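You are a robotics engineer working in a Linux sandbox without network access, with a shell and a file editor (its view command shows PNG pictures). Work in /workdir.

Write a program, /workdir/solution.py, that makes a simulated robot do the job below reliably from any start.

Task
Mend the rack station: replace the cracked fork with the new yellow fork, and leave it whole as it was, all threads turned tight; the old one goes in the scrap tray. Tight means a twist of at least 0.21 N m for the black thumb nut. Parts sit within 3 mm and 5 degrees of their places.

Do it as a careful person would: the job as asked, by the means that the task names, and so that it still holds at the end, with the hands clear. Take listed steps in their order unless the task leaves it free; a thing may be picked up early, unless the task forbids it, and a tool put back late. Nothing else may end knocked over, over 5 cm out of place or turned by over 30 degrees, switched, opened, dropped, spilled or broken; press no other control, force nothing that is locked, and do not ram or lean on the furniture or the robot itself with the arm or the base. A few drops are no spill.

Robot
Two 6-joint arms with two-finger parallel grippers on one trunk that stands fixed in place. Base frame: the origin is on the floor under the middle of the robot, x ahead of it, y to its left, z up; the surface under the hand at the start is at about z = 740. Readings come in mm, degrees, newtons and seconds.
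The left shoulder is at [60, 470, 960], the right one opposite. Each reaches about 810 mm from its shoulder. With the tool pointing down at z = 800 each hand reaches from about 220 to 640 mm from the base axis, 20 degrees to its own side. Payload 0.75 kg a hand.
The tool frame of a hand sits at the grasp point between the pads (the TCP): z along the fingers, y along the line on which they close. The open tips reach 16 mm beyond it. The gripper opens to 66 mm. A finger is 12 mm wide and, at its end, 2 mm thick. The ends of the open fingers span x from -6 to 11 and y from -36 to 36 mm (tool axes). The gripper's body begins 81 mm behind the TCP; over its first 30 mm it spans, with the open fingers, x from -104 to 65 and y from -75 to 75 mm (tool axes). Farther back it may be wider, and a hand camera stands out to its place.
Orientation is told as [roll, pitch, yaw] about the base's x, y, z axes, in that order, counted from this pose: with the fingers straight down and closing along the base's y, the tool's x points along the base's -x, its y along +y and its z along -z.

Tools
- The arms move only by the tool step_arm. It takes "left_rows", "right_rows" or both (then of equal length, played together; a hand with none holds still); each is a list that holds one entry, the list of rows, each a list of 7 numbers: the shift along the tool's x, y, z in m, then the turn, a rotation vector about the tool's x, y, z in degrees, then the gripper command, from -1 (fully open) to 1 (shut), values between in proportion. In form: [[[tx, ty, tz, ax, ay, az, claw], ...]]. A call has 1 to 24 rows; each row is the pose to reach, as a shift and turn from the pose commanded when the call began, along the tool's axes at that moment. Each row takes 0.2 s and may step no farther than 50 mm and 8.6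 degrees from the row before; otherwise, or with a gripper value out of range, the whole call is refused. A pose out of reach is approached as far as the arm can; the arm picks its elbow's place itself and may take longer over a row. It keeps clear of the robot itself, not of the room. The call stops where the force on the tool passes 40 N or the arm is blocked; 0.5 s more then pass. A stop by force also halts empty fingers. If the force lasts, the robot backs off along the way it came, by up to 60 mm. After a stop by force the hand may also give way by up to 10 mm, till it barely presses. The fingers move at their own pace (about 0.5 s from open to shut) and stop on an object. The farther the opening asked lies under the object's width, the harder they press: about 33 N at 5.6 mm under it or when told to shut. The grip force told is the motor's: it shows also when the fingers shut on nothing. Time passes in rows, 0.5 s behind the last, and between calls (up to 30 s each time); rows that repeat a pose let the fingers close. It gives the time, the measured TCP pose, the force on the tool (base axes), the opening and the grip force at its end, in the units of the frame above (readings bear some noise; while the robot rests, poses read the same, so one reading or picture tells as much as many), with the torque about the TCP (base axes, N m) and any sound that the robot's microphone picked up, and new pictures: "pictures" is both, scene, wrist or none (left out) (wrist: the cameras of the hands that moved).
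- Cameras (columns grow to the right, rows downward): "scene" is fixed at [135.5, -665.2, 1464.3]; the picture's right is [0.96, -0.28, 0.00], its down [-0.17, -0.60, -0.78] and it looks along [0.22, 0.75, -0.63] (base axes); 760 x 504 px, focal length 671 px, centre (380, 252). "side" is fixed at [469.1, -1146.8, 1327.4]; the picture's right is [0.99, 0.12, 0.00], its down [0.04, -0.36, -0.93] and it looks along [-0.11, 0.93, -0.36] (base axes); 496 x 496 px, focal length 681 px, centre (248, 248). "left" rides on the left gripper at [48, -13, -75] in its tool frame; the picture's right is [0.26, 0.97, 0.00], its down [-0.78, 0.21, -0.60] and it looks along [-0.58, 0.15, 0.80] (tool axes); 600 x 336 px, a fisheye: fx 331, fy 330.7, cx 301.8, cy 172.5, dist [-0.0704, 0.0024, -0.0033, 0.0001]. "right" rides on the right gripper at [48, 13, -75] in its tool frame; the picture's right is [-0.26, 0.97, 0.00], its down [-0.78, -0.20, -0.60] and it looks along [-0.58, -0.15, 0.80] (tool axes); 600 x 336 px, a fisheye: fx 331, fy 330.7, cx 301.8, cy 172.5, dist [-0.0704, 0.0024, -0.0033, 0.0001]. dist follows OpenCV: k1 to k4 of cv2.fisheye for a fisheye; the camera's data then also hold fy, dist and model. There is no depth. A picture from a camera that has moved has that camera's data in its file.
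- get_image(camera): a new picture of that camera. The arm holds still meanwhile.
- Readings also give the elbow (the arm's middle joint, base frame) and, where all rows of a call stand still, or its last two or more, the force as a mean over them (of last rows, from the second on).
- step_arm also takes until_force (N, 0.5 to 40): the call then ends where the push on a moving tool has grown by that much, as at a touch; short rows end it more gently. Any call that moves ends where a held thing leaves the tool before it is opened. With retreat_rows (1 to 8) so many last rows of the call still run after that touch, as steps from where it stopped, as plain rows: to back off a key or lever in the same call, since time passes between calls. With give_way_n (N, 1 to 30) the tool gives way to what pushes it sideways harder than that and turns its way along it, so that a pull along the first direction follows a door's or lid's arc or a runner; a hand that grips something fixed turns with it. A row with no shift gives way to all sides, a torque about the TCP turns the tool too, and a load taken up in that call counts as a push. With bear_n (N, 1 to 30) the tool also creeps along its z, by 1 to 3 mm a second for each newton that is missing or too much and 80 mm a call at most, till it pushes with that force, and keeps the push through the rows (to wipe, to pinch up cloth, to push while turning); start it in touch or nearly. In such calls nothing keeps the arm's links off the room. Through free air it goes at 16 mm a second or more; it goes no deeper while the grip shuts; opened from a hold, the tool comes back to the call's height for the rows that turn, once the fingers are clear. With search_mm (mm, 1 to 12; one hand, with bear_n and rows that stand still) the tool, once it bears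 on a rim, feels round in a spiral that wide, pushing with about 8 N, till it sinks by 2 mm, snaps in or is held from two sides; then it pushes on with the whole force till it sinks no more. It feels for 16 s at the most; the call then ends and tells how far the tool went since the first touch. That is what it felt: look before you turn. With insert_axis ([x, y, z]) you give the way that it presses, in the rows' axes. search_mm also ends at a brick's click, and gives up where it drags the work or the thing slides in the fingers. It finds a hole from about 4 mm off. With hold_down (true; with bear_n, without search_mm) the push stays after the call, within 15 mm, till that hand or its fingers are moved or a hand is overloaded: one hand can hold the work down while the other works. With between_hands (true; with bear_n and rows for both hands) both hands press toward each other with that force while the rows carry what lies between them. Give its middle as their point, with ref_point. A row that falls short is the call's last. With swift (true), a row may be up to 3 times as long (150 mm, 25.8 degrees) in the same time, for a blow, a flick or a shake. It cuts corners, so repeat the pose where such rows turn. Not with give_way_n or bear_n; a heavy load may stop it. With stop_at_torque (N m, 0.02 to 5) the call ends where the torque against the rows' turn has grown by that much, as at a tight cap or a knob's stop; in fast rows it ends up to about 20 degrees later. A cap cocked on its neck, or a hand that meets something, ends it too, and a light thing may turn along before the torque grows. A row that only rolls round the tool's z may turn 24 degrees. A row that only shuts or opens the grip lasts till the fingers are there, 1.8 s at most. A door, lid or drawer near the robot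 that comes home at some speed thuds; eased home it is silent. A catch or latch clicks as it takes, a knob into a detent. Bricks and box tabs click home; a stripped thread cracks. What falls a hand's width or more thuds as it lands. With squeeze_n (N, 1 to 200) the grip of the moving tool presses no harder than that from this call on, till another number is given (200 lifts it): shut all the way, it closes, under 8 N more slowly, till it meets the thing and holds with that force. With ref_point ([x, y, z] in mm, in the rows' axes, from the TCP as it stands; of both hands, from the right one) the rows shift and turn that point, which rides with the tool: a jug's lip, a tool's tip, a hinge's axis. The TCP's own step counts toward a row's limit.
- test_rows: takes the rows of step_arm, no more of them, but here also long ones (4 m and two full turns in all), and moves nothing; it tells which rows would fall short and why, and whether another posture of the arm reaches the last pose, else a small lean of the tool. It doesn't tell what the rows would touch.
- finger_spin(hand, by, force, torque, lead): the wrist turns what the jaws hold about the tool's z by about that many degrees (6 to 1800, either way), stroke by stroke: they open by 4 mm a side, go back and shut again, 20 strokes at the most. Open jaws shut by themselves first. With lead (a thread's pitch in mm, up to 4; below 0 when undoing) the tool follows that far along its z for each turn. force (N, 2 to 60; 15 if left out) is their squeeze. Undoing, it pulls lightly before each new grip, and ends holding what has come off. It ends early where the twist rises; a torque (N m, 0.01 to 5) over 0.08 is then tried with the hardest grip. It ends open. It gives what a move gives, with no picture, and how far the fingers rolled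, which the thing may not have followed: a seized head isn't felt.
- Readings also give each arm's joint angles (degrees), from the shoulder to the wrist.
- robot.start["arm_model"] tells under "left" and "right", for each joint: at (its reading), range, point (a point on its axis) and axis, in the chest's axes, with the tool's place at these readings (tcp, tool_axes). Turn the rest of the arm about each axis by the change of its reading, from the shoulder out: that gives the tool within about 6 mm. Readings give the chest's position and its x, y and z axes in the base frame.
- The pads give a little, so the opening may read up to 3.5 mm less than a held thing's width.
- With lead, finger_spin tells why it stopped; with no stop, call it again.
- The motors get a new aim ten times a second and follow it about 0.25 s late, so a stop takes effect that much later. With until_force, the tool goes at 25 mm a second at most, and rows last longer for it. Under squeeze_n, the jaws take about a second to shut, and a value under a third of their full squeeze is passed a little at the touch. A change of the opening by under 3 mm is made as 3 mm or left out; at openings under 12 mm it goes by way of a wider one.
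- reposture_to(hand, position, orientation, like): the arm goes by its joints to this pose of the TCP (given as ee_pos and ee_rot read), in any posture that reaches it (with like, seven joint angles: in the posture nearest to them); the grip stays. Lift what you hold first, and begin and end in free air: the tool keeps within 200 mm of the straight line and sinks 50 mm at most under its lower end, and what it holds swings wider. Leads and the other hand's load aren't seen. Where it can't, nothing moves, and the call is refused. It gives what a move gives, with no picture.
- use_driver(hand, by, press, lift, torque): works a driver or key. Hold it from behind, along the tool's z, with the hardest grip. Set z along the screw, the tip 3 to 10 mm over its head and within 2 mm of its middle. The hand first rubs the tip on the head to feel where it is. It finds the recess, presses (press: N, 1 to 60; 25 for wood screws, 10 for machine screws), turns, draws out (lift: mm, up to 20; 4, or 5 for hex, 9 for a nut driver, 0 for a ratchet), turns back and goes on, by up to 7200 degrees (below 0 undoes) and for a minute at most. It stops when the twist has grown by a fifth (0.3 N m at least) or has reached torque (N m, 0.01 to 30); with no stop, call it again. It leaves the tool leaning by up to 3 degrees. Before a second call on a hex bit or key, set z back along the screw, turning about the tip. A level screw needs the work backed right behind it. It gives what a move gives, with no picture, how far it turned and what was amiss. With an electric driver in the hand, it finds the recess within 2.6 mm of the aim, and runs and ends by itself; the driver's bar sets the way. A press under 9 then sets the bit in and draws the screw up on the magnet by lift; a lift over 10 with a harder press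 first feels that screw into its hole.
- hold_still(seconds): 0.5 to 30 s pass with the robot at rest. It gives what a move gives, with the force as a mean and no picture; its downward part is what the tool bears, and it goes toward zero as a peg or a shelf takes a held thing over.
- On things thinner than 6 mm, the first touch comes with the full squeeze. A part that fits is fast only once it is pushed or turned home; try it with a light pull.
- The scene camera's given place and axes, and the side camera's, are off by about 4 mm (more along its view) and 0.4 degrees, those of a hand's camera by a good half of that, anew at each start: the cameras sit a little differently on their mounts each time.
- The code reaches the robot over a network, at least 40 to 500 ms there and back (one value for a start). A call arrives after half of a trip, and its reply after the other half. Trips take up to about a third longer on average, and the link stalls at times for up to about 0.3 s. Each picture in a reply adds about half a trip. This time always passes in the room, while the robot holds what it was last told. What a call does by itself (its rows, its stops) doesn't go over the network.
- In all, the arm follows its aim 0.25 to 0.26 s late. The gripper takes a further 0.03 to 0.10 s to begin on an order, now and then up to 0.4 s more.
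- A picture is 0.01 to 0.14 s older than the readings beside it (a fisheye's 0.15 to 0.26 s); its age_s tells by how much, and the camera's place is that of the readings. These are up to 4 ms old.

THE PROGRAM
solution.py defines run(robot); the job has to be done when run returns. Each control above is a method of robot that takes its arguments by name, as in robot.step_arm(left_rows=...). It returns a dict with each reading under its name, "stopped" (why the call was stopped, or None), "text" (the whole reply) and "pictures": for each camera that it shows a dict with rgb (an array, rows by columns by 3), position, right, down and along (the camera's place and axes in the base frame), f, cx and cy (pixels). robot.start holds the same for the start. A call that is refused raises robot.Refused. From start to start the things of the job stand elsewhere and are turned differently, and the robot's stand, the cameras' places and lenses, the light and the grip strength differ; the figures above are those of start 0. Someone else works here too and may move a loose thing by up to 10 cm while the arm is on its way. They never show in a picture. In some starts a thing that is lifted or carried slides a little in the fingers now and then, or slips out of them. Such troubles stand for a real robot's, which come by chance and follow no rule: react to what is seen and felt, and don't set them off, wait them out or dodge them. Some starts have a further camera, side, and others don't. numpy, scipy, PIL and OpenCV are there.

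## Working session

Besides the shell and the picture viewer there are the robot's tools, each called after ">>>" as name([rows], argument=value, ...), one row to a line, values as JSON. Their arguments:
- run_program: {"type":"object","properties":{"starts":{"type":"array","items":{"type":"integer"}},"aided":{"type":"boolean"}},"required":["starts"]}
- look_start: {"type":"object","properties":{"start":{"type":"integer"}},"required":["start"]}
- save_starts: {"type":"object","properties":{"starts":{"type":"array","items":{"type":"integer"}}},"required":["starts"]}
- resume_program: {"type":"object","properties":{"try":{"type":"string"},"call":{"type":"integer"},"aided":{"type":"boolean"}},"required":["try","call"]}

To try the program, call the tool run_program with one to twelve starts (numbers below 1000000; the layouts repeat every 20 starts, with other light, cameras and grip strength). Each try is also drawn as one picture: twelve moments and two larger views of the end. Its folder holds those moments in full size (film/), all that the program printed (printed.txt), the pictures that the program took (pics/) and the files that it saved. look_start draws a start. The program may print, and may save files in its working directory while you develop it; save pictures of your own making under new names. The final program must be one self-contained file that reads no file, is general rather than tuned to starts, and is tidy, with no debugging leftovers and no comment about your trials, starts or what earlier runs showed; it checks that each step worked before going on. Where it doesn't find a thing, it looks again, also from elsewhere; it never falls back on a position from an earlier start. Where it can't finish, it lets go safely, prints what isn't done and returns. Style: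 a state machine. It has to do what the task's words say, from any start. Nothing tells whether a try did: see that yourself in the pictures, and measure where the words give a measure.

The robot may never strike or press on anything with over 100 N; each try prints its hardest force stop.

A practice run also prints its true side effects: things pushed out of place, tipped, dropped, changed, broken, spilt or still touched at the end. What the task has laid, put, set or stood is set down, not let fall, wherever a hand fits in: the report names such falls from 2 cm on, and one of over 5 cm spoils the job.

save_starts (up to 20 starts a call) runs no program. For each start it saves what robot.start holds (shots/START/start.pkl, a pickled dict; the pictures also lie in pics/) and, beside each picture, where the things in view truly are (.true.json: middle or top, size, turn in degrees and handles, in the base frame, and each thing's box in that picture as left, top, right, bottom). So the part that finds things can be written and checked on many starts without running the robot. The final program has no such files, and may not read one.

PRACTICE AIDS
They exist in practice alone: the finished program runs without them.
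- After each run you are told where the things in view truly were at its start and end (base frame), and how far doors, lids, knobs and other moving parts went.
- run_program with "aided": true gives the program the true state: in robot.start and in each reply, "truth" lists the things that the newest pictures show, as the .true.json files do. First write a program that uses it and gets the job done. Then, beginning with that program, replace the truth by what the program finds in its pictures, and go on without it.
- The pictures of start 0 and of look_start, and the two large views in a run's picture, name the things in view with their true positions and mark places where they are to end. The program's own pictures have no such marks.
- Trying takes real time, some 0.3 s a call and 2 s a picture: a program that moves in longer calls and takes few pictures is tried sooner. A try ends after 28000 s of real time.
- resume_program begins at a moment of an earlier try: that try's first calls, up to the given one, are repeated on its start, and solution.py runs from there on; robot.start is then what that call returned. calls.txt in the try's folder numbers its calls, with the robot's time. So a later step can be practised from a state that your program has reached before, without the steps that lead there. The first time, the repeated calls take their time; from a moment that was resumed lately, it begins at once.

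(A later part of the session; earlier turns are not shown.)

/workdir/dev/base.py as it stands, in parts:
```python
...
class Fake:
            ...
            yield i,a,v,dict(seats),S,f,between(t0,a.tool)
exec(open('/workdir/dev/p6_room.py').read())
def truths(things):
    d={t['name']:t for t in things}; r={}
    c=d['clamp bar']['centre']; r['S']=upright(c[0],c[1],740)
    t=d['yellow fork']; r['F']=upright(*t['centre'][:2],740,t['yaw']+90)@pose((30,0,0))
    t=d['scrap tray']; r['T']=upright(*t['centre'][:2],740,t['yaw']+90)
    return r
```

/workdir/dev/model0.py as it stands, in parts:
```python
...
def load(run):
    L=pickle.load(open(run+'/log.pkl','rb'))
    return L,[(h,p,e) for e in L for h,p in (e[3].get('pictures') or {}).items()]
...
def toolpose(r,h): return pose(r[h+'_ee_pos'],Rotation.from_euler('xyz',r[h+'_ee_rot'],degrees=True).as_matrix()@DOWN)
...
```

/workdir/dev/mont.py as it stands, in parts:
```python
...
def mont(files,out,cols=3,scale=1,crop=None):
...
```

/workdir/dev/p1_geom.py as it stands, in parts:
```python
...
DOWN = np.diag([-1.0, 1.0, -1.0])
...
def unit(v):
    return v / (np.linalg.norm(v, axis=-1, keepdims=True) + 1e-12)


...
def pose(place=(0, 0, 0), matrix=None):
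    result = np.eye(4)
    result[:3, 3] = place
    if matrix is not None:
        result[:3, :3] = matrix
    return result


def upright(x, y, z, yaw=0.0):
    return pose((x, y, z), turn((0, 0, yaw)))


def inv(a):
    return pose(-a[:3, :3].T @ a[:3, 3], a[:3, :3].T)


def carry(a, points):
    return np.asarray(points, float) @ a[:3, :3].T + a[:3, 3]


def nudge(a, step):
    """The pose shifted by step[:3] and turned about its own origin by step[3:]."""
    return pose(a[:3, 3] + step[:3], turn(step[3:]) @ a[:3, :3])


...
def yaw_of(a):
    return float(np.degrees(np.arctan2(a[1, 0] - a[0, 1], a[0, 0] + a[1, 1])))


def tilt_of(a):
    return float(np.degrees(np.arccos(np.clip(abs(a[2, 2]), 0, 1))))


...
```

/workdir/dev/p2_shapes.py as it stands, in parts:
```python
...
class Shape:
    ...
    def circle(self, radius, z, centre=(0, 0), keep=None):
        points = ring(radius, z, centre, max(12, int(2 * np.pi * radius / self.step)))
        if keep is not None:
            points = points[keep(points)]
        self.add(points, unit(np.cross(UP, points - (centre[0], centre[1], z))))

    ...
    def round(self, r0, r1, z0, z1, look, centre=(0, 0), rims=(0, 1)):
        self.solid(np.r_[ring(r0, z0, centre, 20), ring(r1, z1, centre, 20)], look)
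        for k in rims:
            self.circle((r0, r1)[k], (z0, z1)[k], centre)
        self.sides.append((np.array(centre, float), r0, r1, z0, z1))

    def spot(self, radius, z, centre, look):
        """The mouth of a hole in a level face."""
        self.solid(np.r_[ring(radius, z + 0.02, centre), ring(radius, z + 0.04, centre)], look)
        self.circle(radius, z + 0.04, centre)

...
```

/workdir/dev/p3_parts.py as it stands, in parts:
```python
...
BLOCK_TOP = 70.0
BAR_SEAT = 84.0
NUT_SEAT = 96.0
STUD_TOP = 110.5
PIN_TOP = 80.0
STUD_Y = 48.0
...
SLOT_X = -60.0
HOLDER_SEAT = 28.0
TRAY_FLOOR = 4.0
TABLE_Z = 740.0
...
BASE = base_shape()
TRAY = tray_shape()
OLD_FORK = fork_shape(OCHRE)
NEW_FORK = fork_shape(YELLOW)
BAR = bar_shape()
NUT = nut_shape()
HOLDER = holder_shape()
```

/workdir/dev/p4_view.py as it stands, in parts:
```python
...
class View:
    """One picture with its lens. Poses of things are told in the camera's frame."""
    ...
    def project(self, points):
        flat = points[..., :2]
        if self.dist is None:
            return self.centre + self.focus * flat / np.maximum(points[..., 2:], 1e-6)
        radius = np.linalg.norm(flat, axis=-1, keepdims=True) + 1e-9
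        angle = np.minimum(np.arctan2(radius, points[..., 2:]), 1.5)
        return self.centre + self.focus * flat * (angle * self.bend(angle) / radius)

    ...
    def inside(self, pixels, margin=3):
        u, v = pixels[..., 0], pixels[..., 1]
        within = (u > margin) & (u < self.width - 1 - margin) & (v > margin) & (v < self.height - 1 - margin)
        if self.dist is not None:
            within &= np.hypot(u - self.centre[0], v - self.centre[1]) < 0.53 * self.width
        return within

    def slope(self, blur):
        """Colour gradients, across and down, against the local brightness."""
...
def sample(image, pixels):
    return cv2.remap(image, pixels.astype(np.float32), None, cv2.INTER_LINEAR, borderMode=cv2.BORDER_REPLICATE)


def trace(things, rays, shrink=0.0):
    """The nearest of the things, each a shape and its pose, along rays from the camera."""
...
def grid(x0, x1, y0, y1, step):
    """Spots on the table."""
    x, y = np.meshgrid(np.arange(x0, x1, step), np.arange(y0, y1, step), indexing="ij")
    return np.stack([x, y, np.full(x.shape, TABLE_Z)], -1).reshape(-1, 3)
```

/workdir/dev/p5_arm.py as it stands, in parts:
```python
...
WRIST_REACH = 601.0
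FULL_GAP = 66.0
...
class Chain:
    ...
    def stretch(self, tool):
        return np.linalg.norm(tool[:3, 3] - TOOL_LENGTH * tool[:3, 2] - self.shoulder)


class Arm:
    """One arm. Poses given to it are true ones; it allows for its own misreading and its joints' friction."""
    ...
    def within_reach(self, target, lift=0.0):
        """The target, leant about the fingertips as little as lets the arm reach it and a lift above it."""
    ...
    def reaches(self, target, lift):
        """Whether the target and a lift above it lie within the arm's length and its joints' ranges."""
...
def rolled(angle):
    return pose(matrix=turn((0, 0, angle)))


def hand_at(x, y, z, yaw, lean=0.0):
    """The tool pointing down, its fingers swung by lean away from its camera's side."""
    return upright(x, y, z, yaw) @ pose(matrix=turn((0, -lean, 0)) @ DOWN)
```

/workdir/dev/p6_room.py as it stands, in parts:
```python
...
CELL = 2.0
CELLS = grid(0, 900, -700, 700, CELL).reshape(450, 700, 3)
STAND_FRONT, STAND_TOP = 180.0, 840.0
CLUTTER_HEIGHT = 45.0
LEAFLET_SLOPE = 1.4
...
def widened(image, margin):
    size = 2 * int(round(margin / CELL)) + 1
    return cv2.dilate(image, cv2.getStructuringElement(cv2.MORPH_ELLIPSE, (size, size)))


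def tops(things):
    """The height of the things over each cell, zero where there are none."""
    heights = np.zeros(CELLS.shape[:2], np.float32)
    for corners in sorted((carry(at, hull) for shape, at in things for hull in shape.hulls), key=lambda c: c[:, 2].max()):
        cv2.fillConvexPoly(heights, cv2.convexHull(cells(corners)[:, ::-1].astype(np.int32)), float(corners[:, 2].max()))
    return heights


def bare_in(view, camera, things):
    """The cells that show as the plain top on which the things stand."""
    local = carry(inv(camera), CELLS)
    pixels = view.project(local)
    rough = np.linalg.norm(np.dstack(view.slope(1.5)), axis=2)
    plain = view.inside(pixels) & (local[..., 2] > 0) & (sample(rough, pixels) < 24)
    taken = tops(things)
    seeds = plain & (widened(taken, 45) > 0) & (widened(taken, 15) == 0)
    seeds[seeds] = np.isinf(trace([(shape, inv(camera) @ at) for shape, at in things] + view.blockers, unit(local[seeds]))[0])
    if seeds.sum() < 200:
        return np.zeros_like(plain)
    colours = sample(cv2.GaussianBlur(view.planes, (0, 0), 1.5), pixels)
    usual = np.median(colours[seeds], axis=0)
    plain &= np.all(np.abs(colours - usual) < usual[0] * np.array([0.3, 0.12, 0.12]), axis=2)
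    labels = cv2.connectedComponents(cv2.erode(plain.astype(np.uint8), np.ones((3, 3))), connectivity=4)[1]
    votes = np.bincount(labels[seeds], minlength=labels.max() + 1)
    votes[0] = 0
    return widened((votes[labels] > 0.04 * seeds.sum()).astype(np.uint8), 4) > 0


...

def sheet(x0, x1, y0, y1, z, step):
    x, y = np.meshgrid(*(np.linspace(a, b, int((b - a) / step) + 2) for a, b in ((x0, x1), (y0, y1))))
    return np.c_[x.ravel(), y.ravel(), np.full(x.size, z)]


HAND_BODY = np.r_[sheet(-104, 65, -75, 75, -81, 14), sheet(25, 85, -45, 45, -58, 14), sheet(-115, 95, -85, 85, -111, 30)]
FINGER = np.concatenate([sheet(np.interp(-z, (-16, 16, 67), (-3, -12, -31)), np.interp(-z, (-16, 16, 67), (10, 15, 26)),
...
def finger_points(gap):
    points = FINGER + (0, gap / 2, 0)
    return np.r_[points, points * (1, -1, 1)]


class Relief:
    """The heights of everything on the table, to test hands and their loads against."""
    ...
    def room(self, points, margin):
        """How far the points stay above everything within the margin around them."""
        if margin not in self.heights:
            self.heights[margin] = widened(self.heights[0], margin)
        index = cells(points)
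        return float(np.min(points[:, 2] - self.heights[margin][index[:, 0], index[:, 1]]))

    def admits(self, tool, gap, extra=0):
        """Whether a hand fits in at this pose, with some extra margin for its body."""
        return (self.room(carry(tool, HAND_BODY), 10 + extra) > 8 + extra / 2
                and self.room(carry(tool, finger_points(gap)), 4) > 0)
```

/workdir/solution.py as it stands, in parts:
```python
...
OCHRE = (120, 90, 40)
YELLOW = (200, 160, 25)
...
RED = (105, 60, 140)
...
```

View /workdir/v/m.png

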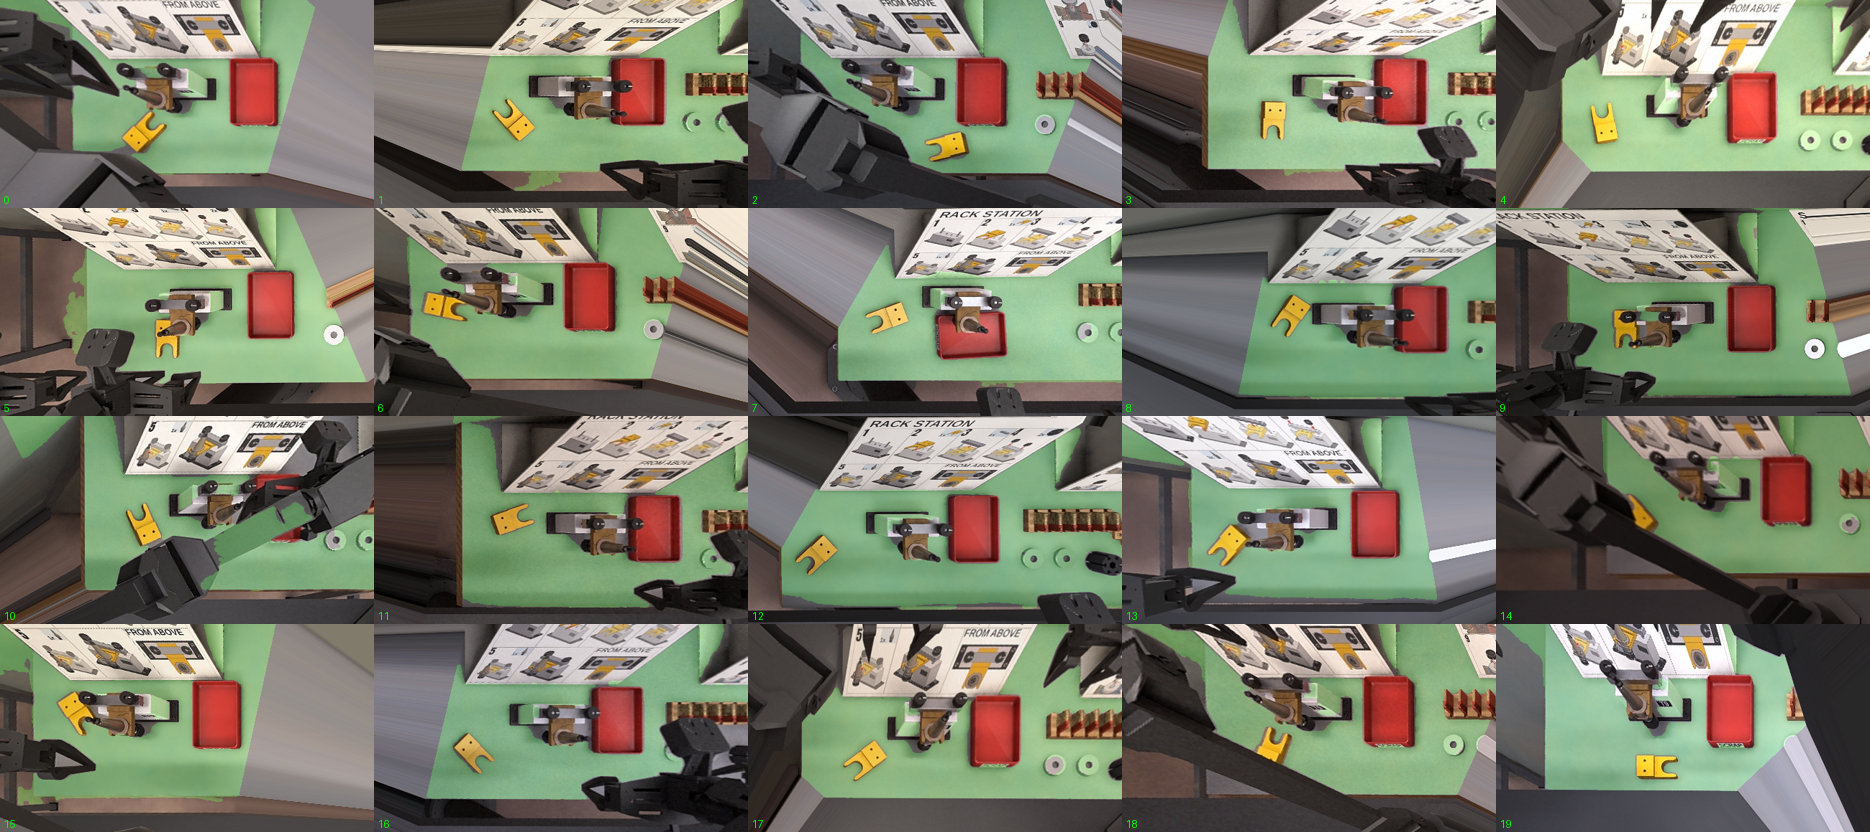

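```bash
cd /workdir; python3 - <<'E'
f='dev/p6_room.py'; s=open(f).read()
a=s.index("def bare_in"); b=s.index("def sheet")
s=s[:a]+'''def bare_vote(view, camera, things):
    """For each cell: 1 where it shows as the plain top that the things stand on, -1 where not, 0 where it is hidden."""
    local = carry(inv(camera), CELLS)
    pixels = view.project(local)
    shown = view.inside(pixels) & (local[..., 2] > 0)
    shown[shown] = np.isinf(trace([(shape, inv(camera) @ at) for shape, at in things] + view.blockers, unit(local[shown]))[0])
    plain = shown & (sample(np.linalg.norm(np.dstack(view.slope(1.5)), axis=2), pixels) < 18)
    taken = tops(things)
    seeds = plain & (widened(taken, 45) > 0) & (widened(taken, 15) == 0)
    if seeds.sum() < 200:
        return np.zeros(shown.shape)
    colours = sample(cv2.GaussianBlur(view.planes, (0, 0), 1.5), pixels)
    usual = np.median(colours[seeds], axis=0)
    plain &= np.all(np.abs(colours - usual) < usual[0] * np.array([0.35, 0.09, 0.07]), axis=2)
    return shown * (2.0 * joined(plain, seeds) - 1)


def joined(region, seeds):
    """The pieces of the region that hold a fair share of the seeds."""
    labels = cv2.connectedComponents(cv2.erode(region.astype(np.uint8), np.ones((3, 3))), connectivity=4)[1]
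    votes = np.bincount(labels[seeds], minlength=labels.max() + 1)
    votes[0] = 0
    return widened((votes[labels] > 0.04 * seeds.sum()).astype(np.uint8), 4) > 0


def ground_heights(sights, things, station):
    """Heights to keep above: the table where it is bare, the leaflet behind the station, clutter elsewhere."""
    votes = np.array([bare_vote(view, camera, things) for view, camera in sights])
    under = widened(tops(things), 24) > 0
    bare = joined(under | (votes.max(0) > 0) & (votes.sum(0) >= 0), under)
    pieces, sizes = cv2.connectedComponentsWithStats((~bare).astype(np.uint8))[1:3]
    bare |= sizes[pieces, cv2.CC_STAT_AREA] < 150
    inward = CELL * cv2.distanceTransform((~bare).astype(np.uint8), cv2.DIST_L2, 5)
    behind = carry(inv(station), CELLS)[..., 0] > 40
    heights = TABLE_Z + ~bare * np.where(behind, np.minimum(20 + LEAFLET_SLOPE * inward, 270), CLUTTER_HEIGHT)
    heights[CELLS[..., 0] < STAND_FRONT] = STAND_TOP
    return heights.astype(np.float32)


'''+s[b:]
open(f,'w').write(s)
E
cat > dev/p7_plan.py <<'E'
# --------------------------------------------------------------------------
# The parts, and the choice of arm, grip and place for each move
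# --------------------------------------------------------------------------

Place = Enum("Place", "SEAT TABLE TRAY HAND LOST")


class Setback(Exception):
    """A step has not worked out."""


class Part:
    """A loose thing: what is known of its kind, and where it is believed to be."""

    def __init__(self, name, shape, seat=None, grips=(), width=0.0, opening=FULL_GAP, lead=0.0, rest=0.0, period=360,
                 tint=None):
        self.name, self.shape, self.seat, self.grips = name, shape, seat, grips
        self.width, self.opening = width, opening
        self.lead, self.rest = lead, rest
        self.period, self.tint = period, tint
        self.top = shape.points[:, 2].max()
        self.cloud = shape.points[::3]
        self.place, self.at = Place.LOST, None
        self.tight = True

    @property
    def lift(self):
        """How far it must rise in its seat's direction to come free."""
        return self.lead + 8

    @property
    def group(self):
        return [(self.shape, pose())]


class Kit:
    """All loose things of the job. A part's lead is the height over its seat at which it meets its pins or studs."""

    def __init__(self):
        fork_grips = [hand_at(-14, 0, 19, 0, 20), hand_at(-15, 0, 19, 180, -18), hand_at(-28, 0, 19, 0),
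                      hand_at(-32, 0, 19, 180), hand_at(-15, 0, 19, 180, -28)]
        bar_grips = [hand_at(0, 12 * side, 20, -90 * side, lean) for lean in (0, 8, 16, -12) for side in (1, -1)]
        fork = dict(seat=pose((0, 0, BLOCK_TOP)), grips=fork_grips, width=55.0, lead=PIN_TOP - BLOCK_TOP)
        self.old_fork = Part("the cracked fork", OLD_FORK, tint=OCHRE, **fork)
        self.new_fork = Part("the yellow fork", NEW_FORK, tint=YELLOW, **fork)
        self.bar = Part("the clamp bar", BAR, pose((0, 0, BAR_SEAT)), bar_grips, 23.6, 45.0, STUD_TOP - BAR_SEAT, period=180)
        self.nuts = [Part(f"the {name} nut", NUT, pose((0, side * STUD_Y, NUT_SEAT)),
                          [hand_at(0, 0, 25, -side * yaw) for yaw in (50, 20, 80)], 28.6, 44.0, STUD_TOP - NUT_SEAT,
                          rest=8.0, period=0) for name, side in (("right", -1), ("left", 1))]
        self.holder = Part("the tool holder", HOLDER, pose((SLOT_X, 0, HOLDER_SEAT)),
                           [hand_at(0, 0, 76, yaw) for yaw in (60, -60, 30, -30, 0, 90, -90, 135, -135)], 29.5, period=180)
        self.tray = Part("the scrap tray", TRAY, period=180, tint=RED)
        self.all = [self.old_fork, self.new_fork, self.bar, *self.nuts, self.holder, self.tray]

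    def things(self, *but):
        return [(part.shape, part.at) for part in self.all if part not in but and part.place not in (Place.HAND, Place.LOST)]


@dataclass
class Move:
    """One part's way from where it is to a target; grip is the tool's pose in the part's frame."""
    part: Part
    arm: Arm
    grip: np.ndarray
    goal: Place
    target: np.ndarray


class Planner:
    """Finds a way for one part among all the others."""

    def __init__(self, part, kit, arms, station, ground):
        self.part, self.kit, self.arms, self.station = part, kit, arms, station
        self.relief = Relief(ground, [(BASE, station)] + kit.things(part))
        self.seat = station @ part.seat
        self.extra = 0

    def can(self, arm, tool, lift=12.0):
        return (arm.chain.stretch(tool) < WRIST_REACH + 10 and self.relief.admits(tool, self.part.opening, self.extra)
                and arm.reaches(tool, lift))

    def holds(self):
        """Each arm with each grip, the better ones first. A nut may be held at a slight lean to reach its stud."""
        arms = sorted(self.arms, key=lambda arm: arm.chain.stretch(self.seat @ pose(matrix=DOWN)))
        for grip in self.part.grips:
            for arm in arms:
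                if self.part in self.kit.nuts:
                    leant = inv(self.seat) @ arm.within_reach(self.seat @ grip, self.part.lift)
                    if arm is arms[0] and tilt_of(leant) < 10:
                        yield arm, leant
                    if arm is arms[0] and self.part.place is Place.SEAT:
                        continue
                yield arm, grip

    def starts(self, at, holds, seated=False):
        """The holds that can take the part at this pose, each with that pose as turned for it."""
        turns = (0,) if self.part.period or seated else sorted(range(-150, 181, 30), key=abs)
        for arm, grip in holds:
            for angle in turns:
                if self.can(arm, at @ rolled(angle) @ grip, self.part.lift if seated else 12.0):
                    yield arm, grip, at @ rolled(angle)
                    break

    def targets(self, goal):
        """The poses that the part may be put in, the better ones first."""
        if goal is Place.SEAT:
            return [self.seat]
        if goal is Place.TRAY:
            spots = carry(self.kit.tray.at, sheet(-36, 36, -16, 16, TRAY_FLOOR, 9))
            spots, margin = spots[np.argsort(np.linalg.norm(spots - self.kit.tray.at[:3, 3], axis=1))], 8
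        else:
            spots, margin = self.free_spots(), 28
        yaws = yaw_of(self.part.at) + np.array(sorted(range(-165, 181, 15), key=abs))
        centring = pose(-self.part.shape.middle * (1, 1, 0))
        turned = [rolled(yaw) @ centring for yaw in yaws[:1 if self.part is self.kit.holder else None]]
        clouds = [carry(at, self.part.cloud) for at in turned]
        return (pose(spot) @ at for spot in spots for at, cloud in zip(turned, clouds)
                if self.relief.room(cloud + spot, margin) > -0.5)

    def free_spots(self):
        """Bare spots around the station: near it for low parts, away from all work for the tall holder."""
        x, y = self.station[:2, 3]
        spots = grid(x - 220, x + 21, y - 270, y + 271, 15)
        spots = spots[[self.relief.room(spot[None], 40) > -0.5 for spot in spots]]

        def away(at):
            return np.linalg.norm(spots - at[:3, 3], axis=1)

        if self.part is self.kit.holder:
            work = [self.station, self.kit.tray.at, self.kit.new_fork.at @ pose(NEW_FORK.middle)]
            apart = np.minimum(np.min([away(at) for at in work], axis=0), 200)
            cost = 0.1 * away(self.station) - apart - 0.3 * np.minimum(np.abs(spots[:, 1] - y / 2), 200)
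        else:
            cost = away(self.seat) + 0.2 * away(self.part.at)
        return spots[np.argsort(cost)]

    def ends(self, goal, holds):
        """Each target with each of the holds that can bring the part there."""
        for target in self.targets(goal):
            for hold in holds:
                if self.can(hold[0], target @ hold[1], self.part.lift if goal is Place.SEAT else 12.0):
                    yield hold, target

    def fetch(self, goal):
        """The move that brings the part to the goal, or to a spot on the table from where another hold can."""
        part, holds = self.part, list(self.holds())
        for relay, self.extra in ((False, 16), (False, 0), (True, 16), (True, 0)):
            starts = list(self.starts(part.at, holds, part.place is Place.SEAT))
            later = [hold for hold in holds if relay and any(self.ends(goal, [hold]))]
            if not starts or relay and not later:
                continue
            for (arm, grip, at), target in self.ends(Place.TABLE if relay else goal, starts):
                if not relay or any(self.starts(target, later)):
                    part.at = at
                    return Move(part, arm, grip, Place.TABLE if relay else goal, target)
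        raise Setback(f"no hand can move {part.name}")

    def put_away(self, arm, grip, goal):
        """The target for the part that this arm holds."""
        for self.extra in (16, 0):
            for _, target in self.ends(goal, [(arm, grip)]):
                return target
        raise Setback(f"there is no room for {self.part.name}")


E
sed -i '1i from dataclasses import dataclass\nfrom enum import Enum\n' dev/p1_geom.py
echo "exec(open('/workdir/dev/p7_plan.py').read())" >> dev/base.py
cat > dev/dry.py <<'E'
exec(open('/workdir/dev/base.py').read())
import time,json,glob
def dry(n,rng=None,show=None):
    st=pickle.load(open(f'shots/{n}/start.pkl','rb')); tr=truths(json.load(open(sorted(glob.glob(f'shots/{n}/pics/*scene.true.json'))[0]))['things'])
    arms=[Arm(Fake(st),s) for s in ('left','right')]; S=tr['S']; k=Kit()
    for p in k.all:
        if p.seat is not None: p.place,p.at=Place.SEAT,S@p.seat
    k.new_fork.place,k.new_fork.at=Place.TABLE,tr['F']; k.tray.place,k.tray.at=Place.TABLE,tr['T']
    L=carry(inv(S),CELLS); foot=50 if n==7 else 80
    bare=(L[...,0]>-236)&(L[...,1]<296)&(L[...,1]>-335)&((L[...,0]<foot)|(np.abs(L[...,1])>260))
    inward=CELL*cv2.distanceTransform((~bare).astype(np.uint8),cv2.DIST_L2,5)
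    g=(740+~bare*np.where(L[...,0]>40,np.minimum(20+1.4*inward,270),45)).astype(np.float32); g[CELLS[...,0]<180]=840
    if rng is not None:
        for _ in range(100):
            at=nudge(tr['F'],np.r_[rng.uniform(-70,70,2),0,0,0,rng.uniform(-180,180)])
            if Relief(g,[(BASE,S)]+k.things(k.new_fork)).room(carry(at,k.new_fork.cloud),12)>-.5: k.new_fork.at=at; break
    T,R,Z=Place.TABLE,Place.TRAY,Place.SEAT; out=[]; t0=time.time()
    for p,goal in [(k.holder,T),(k.nuts[0],T),(k.nuts[1],T),(k.bar,T),(k.old_fork,R),(k.new_fork,Z),(k.bar,Z),(k.nuts[1],Z),(k.nuts[0],Z),(k.holder,Z)]:
        for _ in range(3):
            pl=Planner(p,k,arms,S,g)
            try: m=pl.fetch(goal)
            except Setback as e: out.append('!!!%s'%e); print(n,' '.join(out)); return
            gi=[i for i,q in enumerate(p.grips) if np.allclose(q,m.grip)]
            out.append('%s%s%s%s%s'%(p.name.split()[1][:2],m.arm.side[0].upper(),gi[0] if gi else '~%.0f'%tilt_of(m.grip),'' if pl.extra else '*','' if m.goal is Z else '(%d,%d)'%tuple((inv(S)@m.target)[:2,3])))
            p.at,p.place=m.target,m.goal
            if m.goal is goal: break
            out[-1]+='>'
    print(n,'%.0fs'%(time.time()-t0),' '.join(out))
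if __name__=='__main__':
    for n in range(20): dry(n,np.random.default_rng(int(sys.argv[1])*100+n) if len(sys.argv)>1 else None)
E
python3 dev/dry.py
```

```text
0 toL0(20,240) riR2(-115,-75) leL2(-145,30) clL4(-100,210) crR2(11,-200) !!!no hand can move the yellow fork
1 toR0(-175,-90) riR2(-145,45) leL1(20,179) clR3(-160,-225) crR2(11,-200) !!!no hand can move the yellow fork
2 toL0(-55,195) riR~5(-145,15) leL2(-115,75) clL0*(-175,120) !!!no hand can move the cracked fork
3 toR0(-175,-90) riR1(-129,60) leR~5(-160,-210) clR0*(-190,30) crR2(11,-200) !!!no hand can move the yellow fork
4 toR2(-175,-90) riR1*(-115,60) leL2(-115,120) !!!no hand can move the clamp bar
5 toR0(-175,-90) riR1(-160,-209) leR~5(-160,-270) !!!no hand can move the clamp bar
6 toL0(-175,75) riL2(-115,-75) leL0(-115,179) clL2(-160,-180) !!!no hand can move the cracked fork
7 toR0(-10,-225) riR0(-130,-180) leR~5(-115,105) clR1(-145,-240) crR2(-104,-68) !!!no hand can move the yellow fork
8 toR2(-175,-90) riR0(-100,120) leR2*(-115,60) !!!no hand can move the clamp bar
9 1s toR2(-175,-90) riR1*(-115,60) leL1(-10,225) clL4*(-145,165) crR2(11,-200) yeL2* clL4* leL0 riR0* toR2
10 toR0(-175,-90) riR1(-114,75) leR~5(-174,44) clR5(-160,180) crR2(11,-200) !!!no hand can move the yellow fork
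11 toR2(-175,-90) riR1*(-115,60) leR2(-115,120) clL4(-115,180) crR2(11,-200) !!!no hand can move the yellow fork
12 toL2(-175,60) riL2(-115,-90) leL1(20,179) clL0*(-70,120) !!!no hand can move the cracked fork
13 toR2(-175,-90) riR1*(-115,60) leL1(-100,134) !!!no hand can move the clamp bar
14 toR0(-175,-90) riR1(-114,75) leR~5(-130,135) clR3(-175,45) crR2(11,-200) !!!no hand can move the yellow fork
15 toL0(-175,90) riL2(-115,-75) leL1(-160,-30) clL0(-100,210) !!!no hand can move the cracked fork
16 toL0(-175,-90) riR~6(-160,-240) leL2(-115,75) clL0(5,180) !!!no hand can move the cracked fork
17 1s toR2(-175,-270) riR2(-115,-75) leL1(-10,179) clL3(-10,240) crL2*(-100,0)> crR2*(11,-200) yeL2* clL3 leL0 riR0 toR2
18 toR0(-175,-90) riR2(-145,45) leR~5(-160,-210) !!!no hand can move the clamp bar
19 toL0(-55,195) riR~6(-115,-90) leL1(-145,105) clL4*(-175,-150) !!!no hand can move the cracked fork
```

```bash
cd /workdir; cat > dev/t.py <<'E'
exec(open('/workdir/dev/base.py').read())
S=upright(455,0,740); g=np.full(CELLS.shape[:2],740,np.float32)
r=Relief(g,[(BASE,S)]); seat=S@pose((0,0,70))
from scipy.spatial import cKDTree
def dense(gap):
    P=np.concatenate([sheet(np.interp(-z,(-15,16,46,67),(-1.2,-12.2,-23,-30.6)),np.interp(-z,(-15,16,46,67),(8.7,14.9,21.3,25.7)),0,np.interp(-z,(-15,16,46,67),(1.7,15.4,26.5,33)),z,1) for z in np.arange(15,-67,-1.)])+(0,gap/2,0); return P
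stud=np.array([(3.9*np.cos(a),48+3.9*np.sin(a),z) for a in np.arange(0,6.3,.3) for z in np.arange(70,111.1,1)])
for x,yaw,lean in ((-14,0,20),(-16,0,20),(-18,0,20),(-12,0,28),(-15,180,-18),(-18,180,-18),(-20,180,-18),(-15,180,-28),(-28,0,0),(-32,180,0),(-22,0,10)):
    T=seat@hand_at(x,0,19,yaw,lean)
    d=[cKDTree(carry(inv(S)@T,np.r_[dense(gp),dense(gp)*(1,-1,1)])).query(stud)[0].min() for gp in (66,55)]
    print(x,yaw,lean,[round(r.room(carry(T,finger_points(66)),m),1) for m in (0,2,4)],round(r.room(carry(T,HAND_BODY),10)),'true dist',np.round(d,1),'pad',carry(inv(seat)@T,(3.8,0,11)))
E
python3 dev/t.py
```

```text
-14 0 20 [0.5, 0.5, -10.6] 68 true dist [4.1 5.1] pad [-13.81   0.     7.36]
-16 0 20 [0.5, 0.5, 0.5] 68 true dist [6.1 6.9] pad [-15.81   0.     7.36]
-18 0 20 [0.5, 0.5, 0.5] 68 true dist [8.1 8.8] pad [-17.81   0.     7.36]
-12 0 28 [0.2, 0.2, -18.0] 74 true dist [4.3 6.1] pad [-10.19   0.     7.5 ]
-15 180 -18 [2.9, -17.6, -17.6] 41 true dist [1.6 3.6] pad [-7.99 -0.    9.71]
-18 180 -18 [2.9, 2.9, -9.6] 41 true dist [4.5 6.1] pad [-10.99  -0.     9.71]
-20 180 -18 [2.9, 2.9, 2.9] 45 true dist [6.4 7.9] pad [-12.99  -0.     9.71]
-15 180 -28 [3.5, -15.6, -15.6] 47 true dist [3.7 6.7] pad [-6.48 -0.   11.07]
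-28 0 0 [3.0, 3.0, 3.0] 60 true dist [9.2 9.3] pad [-31.8   0.    8. ]
-32 180 0 [3.0, 3.0, 3.0] 36 true dist [11.7 11.8] pad [-28.2  -0.    8. ]
-22 0 10 [2.6, 2.6, 1.5] 63 true dist [8.1 8.4] pad [-23.83   0.     7.51]
```

```bash
cd /workdir; cat > dev/t.py <<'E'
exec(open('/workdir/dev/base.py').read())
ims=[]
for n,cam,side in ((4,'scene','right'),(7,'scene','right'),(5,'scene','right'),(3,'scene','right'),(13,'scene','left'),(0,'side','right'),(12,'scene','right'),(16,'scene','right')):
    st=pickle.load(open(f'shots/{n}/start.pkl','rb')); v=View(st['pictures'][cam]); T=inv(v.told)@toolpose(st,side)
    c=v.project(carry(T,[(0,0,-70)]))[0]; r=150*v.focus[0]/np.linalg.norm(T[:3,3]); sc=230/r
    M=np.array([[sc,0,230-sc*c[0]],[0,sc,230-sc*c[1]]]); im=cv2.warpAffine((255*(v.rgb/255)**.55).astype(np.uint8),M,(460,460),flags=cv2.INTER_CUBIC)
    def P(p): return tuple((M@np.r_[v.project(carry(T,[p]))[0],1]).astype(int).tolist())
    q=[(-104,-75,-81),(65,-75,-81),(65,75,-81),(-104,75,-81)]
    for a,b in zip(q,q[1:]+q[:1]): cv2.line(im,P(a),P(b),(0,255,0),1)
    cv2.line(im,P((0,0,0)),P((40,0,0)),(255,0,0),1); cv2.line(im,P((0,0,0)),P((0,0,-200)),(0,0,255),1); cv2.circle(im,P((48,13 if side=='right' else -13,-75)),3,(255,255,0),-1)
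    ims.append(im)
mont(ims,'v/m.png',4)
E
python3 dev/t.py
```

```text
(no output)
```

View /workdir/v/m.png

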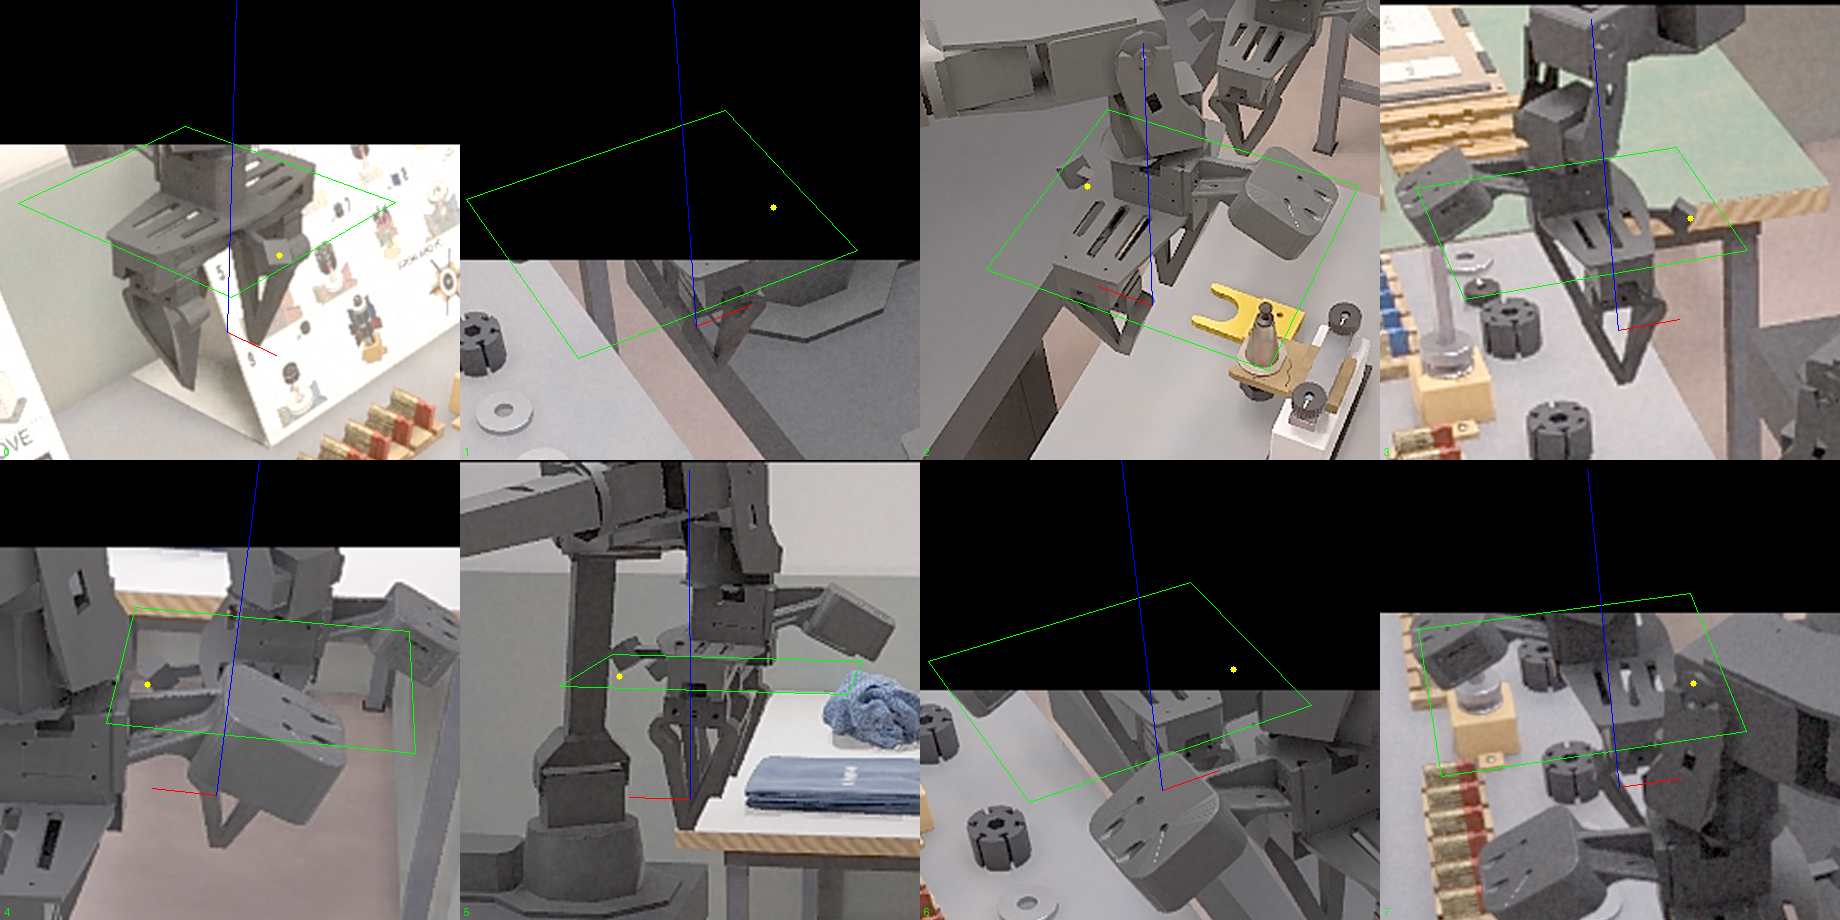

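```bash
cd /workdir; python3 - <<'E'
def sub(f,a,b):
    s=open(f).read(); assert s.count(a)==1,(f,a,s.count(a)); open(f,'w').write(s.replace(a,b))
sub('dev/p6_room.py',"HAND_BODY = np.r_[sheet(-104, 65, -75, 75, -81, 14), sheet(25, 85, -45, 45, -58, 14), sheet(-115, 95, -85, 85, -111, 30)]",
"HAND_BODY = np.r_[sheet(-33, 33, -78, 78, -78, 14), sheet(40, 68, -28, 28, -72, 14), sheet(-126, -45, -28, 28, -83, 14)]")
sub('dev/p7_plan.py',"""[hand_at(-14, 0, 19, 0, 20), hand_at(-15, 0, 19, 180, -18), hand_at(-28, 0, 19, 0),
                      hand_at(-32, 0, 19, 180), hand_at(-15, 0, 19, 180, -28)]""","""[hand_at(-18, 0, 20, 0, 20), hand_at(-22, 0, 18.5, 180, -18), hand_at(-28, 0, 19, 0),
                      hand_at(-30, 0, 19, 180), hand_at(-16, 0, 20, 0, 32)]""")
E
python3 dev/dry.py
```

```text
0 toL1(20,240) riR2(-114,-60) leL2(-55,150) clR5(-175,-60) crR0(11,-200) !!!no hand can move the yellow fork
1 1s toR0(-175,-90) riR2(-130,29) leL0(5,165) clL4(-25,240) crR0(11,-200) yeL0 clL4 leL0 riR0 toR0
2 1s toL0(-55,195) riR~6(-85,-89) leL2(-114,60) clL2(-115,120) crR4(11,-200) yeL2 clL2 leL0 riR~6 toL0
3 1s toR0(-175,-90) riR2(-130,29) leR~5(-175,74) clR5(-160,-210) crR0(11,-200) yeL0(-58,134)> yeR0 clR5 leR~5 riR0 toR0
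4 toR2(-175,-90) riR2*(-130,0) leL1(-84,119) !!!no hand can move the clamp bar
5 toR0(-175,-90) riR1(-160,15) leR~5(-160,-195) !!!no hand can move the clamp bar
6 toL0(-175,75) riL2(-114,-60) leL1(-115,179) clL2(-160,-165) !!!no hand can move the cracked fork
7 3s toR0(-10,-225) riR1(-115,-180) leR~5(-115,105) clR0(-130,-240) crR4(-96,-9) yeL0(-155,224)> yeR4 clR0 leR~5 riR0 toR0
8 1s toR2(-175,-90) riR0(-115,75) leR2(-100,135) clR3*(-115,210) crR0(11,-200) yeL0(14,208)> yeR4 clR3* leR0 riR0 toR2
9 1s toR2(-175,-90) riR2*(-130,0) leL2(4,225) clL4(-145,195) crR0(11,-200) yeL0 clL4 leL0 riR0* toR2
10 4s toR0(-175,-90) riR2(-130,29) leR~5(-130,90) clR5(-160,-210) crR0(11,-200) yeL0(-88,207)> yeR4 clR5 leR~5 riR0 toR0
11 2s toR2(-175,-90) riR0(-115,75) leR1*(-130,15) clR5(-100,135) crR0(11,-200) yeL0* clR5 leR0* riR0 toR2
12 toL2(-175,60) riL1(-115,-89) leL2(4,165) clL3*(-115,120) !!!no hand can move the cracked fork
13 toR2(-175,-90) riR2*(-130,0) leL1(-84,119) !!!no hand can move the clamp bar
14 toR0(-175,-90) riR2(-129,14) leR~5(-85,105) clR1(-160,90) crR0(11,-200) !!!no hand can move the yellow fork
15 1s toL0(-175,90) riL2(-114,-60) leL1(-160,-15) clL4(-115,150) crL0*(-175,-180)> crR0*(-47,-207) yeL3 clL4 leL0 riL0 toL0
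16 1s toL0(-175,-90) riR~5(-145,30) leL1(-85,104) clL4(5,180) crR4(11,-200) yeL0 clL4 leL0 riR~5 toL0
17 1s toR2(-175,-270) riR2(-115,-90) leL2(4,165) clL3(-10,240) crR0(11,-200) yeL0 clL3 leL0 riR0 toR2
18 toR0(-175,-90) riR2(-130,29) leR~5(-160,-195) !!!no hand can move the clamp bar
19 1s toL0(-55,195) riR~6(-85,-89) leL2(-115,105) clL7(-160,150) crR4(11,-200) yeL0 clL7 leL0 riR~6 toL0
```

```bash
cd /workdir; python3 - <<'E'
def sub(f,a,b):
    s=open(f).read(); assert s.count(a)==1,(f,a,s.count(a)); open(f,'w').write(s.replace(a,b))
sub('dev/p6_room.py',"""        return (self.room(carry(tool, HAND_BODY), 10 + extra) > 8 + extra / 2
""","""        return (self.room(carry(tool, HAND_BODY), 8 + extra) > 6 + extra / 2
""")
f='dev/p7_plan.py'
sub(f,"self.free_spots(), 28","self.free_spots(), 12 + self.extra")
sub(f,"grid(x - 220, x + 21, y - 270, y + 271, 15)","grid(x - 210, x + 31, y - 285, y + 271, 15)")
sub(f,"self.relief.room(spot[None], 40) > -0.5","self.relief.room(spot[None], 44 if self.part is self.kit.holder else 30) > -0.5")
sub(f,"""            apart = np.minimum(np.min([away(at) for at in work], axis=0), 200)
            cost = 0.1 * away(self.station) - apart - 0.3 * np.minimum(np.abs(spots[:, 1] - y / 2), 200)
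        else:
            cost = away(self.seat) + 0.2 * away(self.part.at)
""","""            cost = -np.min([away(at) for at in work], axis=0) - 0.5 * away(BETWEEN_ARMS)
        elif self.part in (self.kit.old_fork, self.kit.new_fork):
            cost = away(BETWEEN_ARMS)
        else:
            cost = away(self.seat) + 2 * np.maximum(170 - away(BETWEEN_ARMS), 0)
""")
sub(f,'''Place = Enum("Place", "SEAT TABLE TRAY HAND LOST")
''','''Place = Enum("Place", "SEAT TABLE TRAY HAND LOST")
BETWEEN_ARMS = pose((320, 0, TABLE_Z))
''')
s=open(f).read().replace("((False, 16), (False, 0), (True, 16), (True, 0))","((False, 10), (False, 0), (True, 10), (True, 0))").replace("in (16, 0):","in (10, 0):"); open(f,'w').write(s)
E
python3 dev/dry.py
```

```text
0 toL0(30,240) riR0(-150,-165) leL0(14,135) clL4(-60,165) crR0(11,-200) !!!no hand can move the yellow fork
1 1s toR0(-180,-285) riR0(-150,-165) leL0(14,135) clL4(-15,225) crR0(11,-200) yeL0 clL4 leL0 riR0 toR0
2 1s toL0(-180,240) riR~5(-150,-210) leL1(-45,120) clL0(0,165) crR4(11,-200) yeL0 clL0 leL0 riR~5 toL0
3 1s toR0(-180,-285) riR2(-90,-89) leR~5(-150,-105) clR1(-165,-30) crR0(11,-200) yeL0(-105,89)> yeR0 clR1 leR~5 riR0 toR0
4 1s toR2(-180,-285) riR0(-120,-105) leL0(14,150) clL2(-135,150) crR0(11,-200) yeL0 clL2 leL0 riR0 toR2
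5 1s toR0(-180,-285) riR2(-90,-89) leR~5(-150,-105) clR1(-165,-30) crR0(11,-200) yeR0 clR1 leR~5 riR0 toR0
6 1s toL0(-180,240) riL1(-90,90) leL0(14,135) clL0(-150,90) crL0(-106,-82)> crR0(9,-192) yeL0 clL0 leL0 riL0 toL0
7 1s toR0(0,-285) riR1(0,-149) leR~5(-45,-180) clR1(-90,-210) crR0(-96,-66) yeL0(-105,108)> yeR0 clR1 leR~5 riR0 toR0
8 1s toR2(-180,-285) riR2(-90,-89) leR1(-135,-59) clR2(-120,45) crR0(11,-200) yeL0(-50,133)> yeR3 clR2 leR0 riR0 toR2
9 1s toR2(-180,-285) riR0(-120,-105) leL2(29,210) clL4(-150,180) crR0(11,-200) yeL0 clL4 leL0 riR0 toR2
10 1s toR0(-180,-285) riR2(-90,-89) leR~5(-150,-105) clR1(-165,-30) crR0(11,-200) yeL0(-164,85)> yeR3 clR1 leR~5 riR0 toR0
11 1s toR2(-180,-285) riR0(-120,-105) leR1(-135,-44) clL4(-105,225) crR0(11,-200) yeL0* clL4 leR0 riR0 toR2
12 1s toL0(30,240) riL1(-90,90) leL2(-45,120) clL4(-150,105) crL0(-75,-75)> crR0(11,-200) yeL0 clL4 leL0 riL0 toL0
13 1s toR2(-180,-285) riR0(-120,-105) leL0(14,150) clL0(-120,150) crR0(11,-200) yeL0 clL0 leL0 riR0 toR2
14 1s toR0(-180,-285) riR2(-90,-89) leR~5(-120,-44) clR0(-165,-75) crR0(11,-200) yeL0(-181,60)> yeR0 clR0 leR~5 riR0 toR0
15 1s toL0(-180,240) riL1(-90,90) leL1(-105,150) clL0(-150,90) crL0(-106,-82)> crR0(9,-192) yeL0 clL0 leL0 riL0 toL0
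16 0s toL0(30,240) riR~5(-150,-210) leL1(-45,120) clL0(-150,105) crR4(11,-200) yeL0 clL0 leL0 riR~5 toL0
17 1s toR2(-180,-285) riR0(-135,30) leL0(14,135) clL0(-15,210) crR0(11,-200) yeL0 clL0 leL0 riR0 toR2
18 1s toR0(-180,-285) riR2(-90,-89) leR~5(-150,-105) clR1(-165,-30) crR0(11,-200) yeL0(-163,100)> yeR0 clR1 leR~5 riR0 toR0
19 1s toL0(30,240) riR~5(-150,-210) leL1(-45,120) clL0(-105,135) crR4(11,-200) yeL0 clL0 leL0 riR~5 toL0
```

```bash
cd /workdir; python3 - <<'E'
def sub(f,a,b):
    s=open(f).read(); assert s.count(a)==1,(f,a,s.count(a)); open(f,'w').write(s.replace(a,b))
f='dev/p7_plan.py'
sub(f,"hand_at(-30, 0, 19, 180), hand_at(-16, 0, 20, 0, 32)]","hand_at(-30, 0, 19, 180), hand_at(-16, 0, 20, 0, 32), hand_at(-20, 0, 20, 180, 20),\n                      hand_at(-20, 0, 18.5, 0, -18)]")
sub(f,"self.free_spots(), 12 + self.extra","self.free_spots(), 16 + self.extra")
E
(python3 dev/dry.py; python3 dev/dry.py 1) > /tmp/a.txt & (python3 dev/dry.py 2; python3 dev/dry.py 3) > /tmp/b.txt; wait; cat /tmp/a.txt /tmp/b.txt | grep -c '>' ;cat /tmp/a.txt /tmp/b.txt | grep '!!!'; head -1 /tmp/a.txt; cat /tmp/a.txt /tmp/b.txt | grep -o 'ye[LR][0-9]\** cl' | cut -c4 | sort | uniq -c
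```

```text
30
12 toL0(30,240) riL1(-90,90) leL0(14,135) clL3(-120,-45) !!!no hand can move the cracked fork
2 toL0(-180,240) riR~5(-150,-210) leL1(-45,120) clL0(0,165) crR4(11,-200) !!!no hand can move the yellow fork
12 toL0(30,240) riL1(-90,90) leL0(14,135) clL1(-45,180) crL0(-105,-90)> crR2(-47,-207) !!!no hand can move the yellow fork
12 toL0(30,240) riL1(-90,90) leL0(14,135) clL3(-120,-45) !!!no hand can move the cracked fork
16 toL0(-180,90) riR~5(-150,-210) leL1(-45,120) clL2(-105,120) crR4(11,-200) !!!no hand can move the yellow fork
2 toL0(-180,240) riR~5(-150,-225) leL1(-45,120) clL0(0,165) crR4(11,-200) !!!no hand can move the yellow fork
12 toL0(30,240) riL1(-90,90) leL0(14,135) clL3(-120,-45) !!!no hand can move the cracked fork
0 1s toL0(30,240) riR0(-150,-165) leL0(14,135) clL4(-45,195) crR0(11,-200) yeL5(-156,35)> yeR0 clL4 leL0 riR0 toL0
     60 0
      7 2
      3 3
      3 4
```

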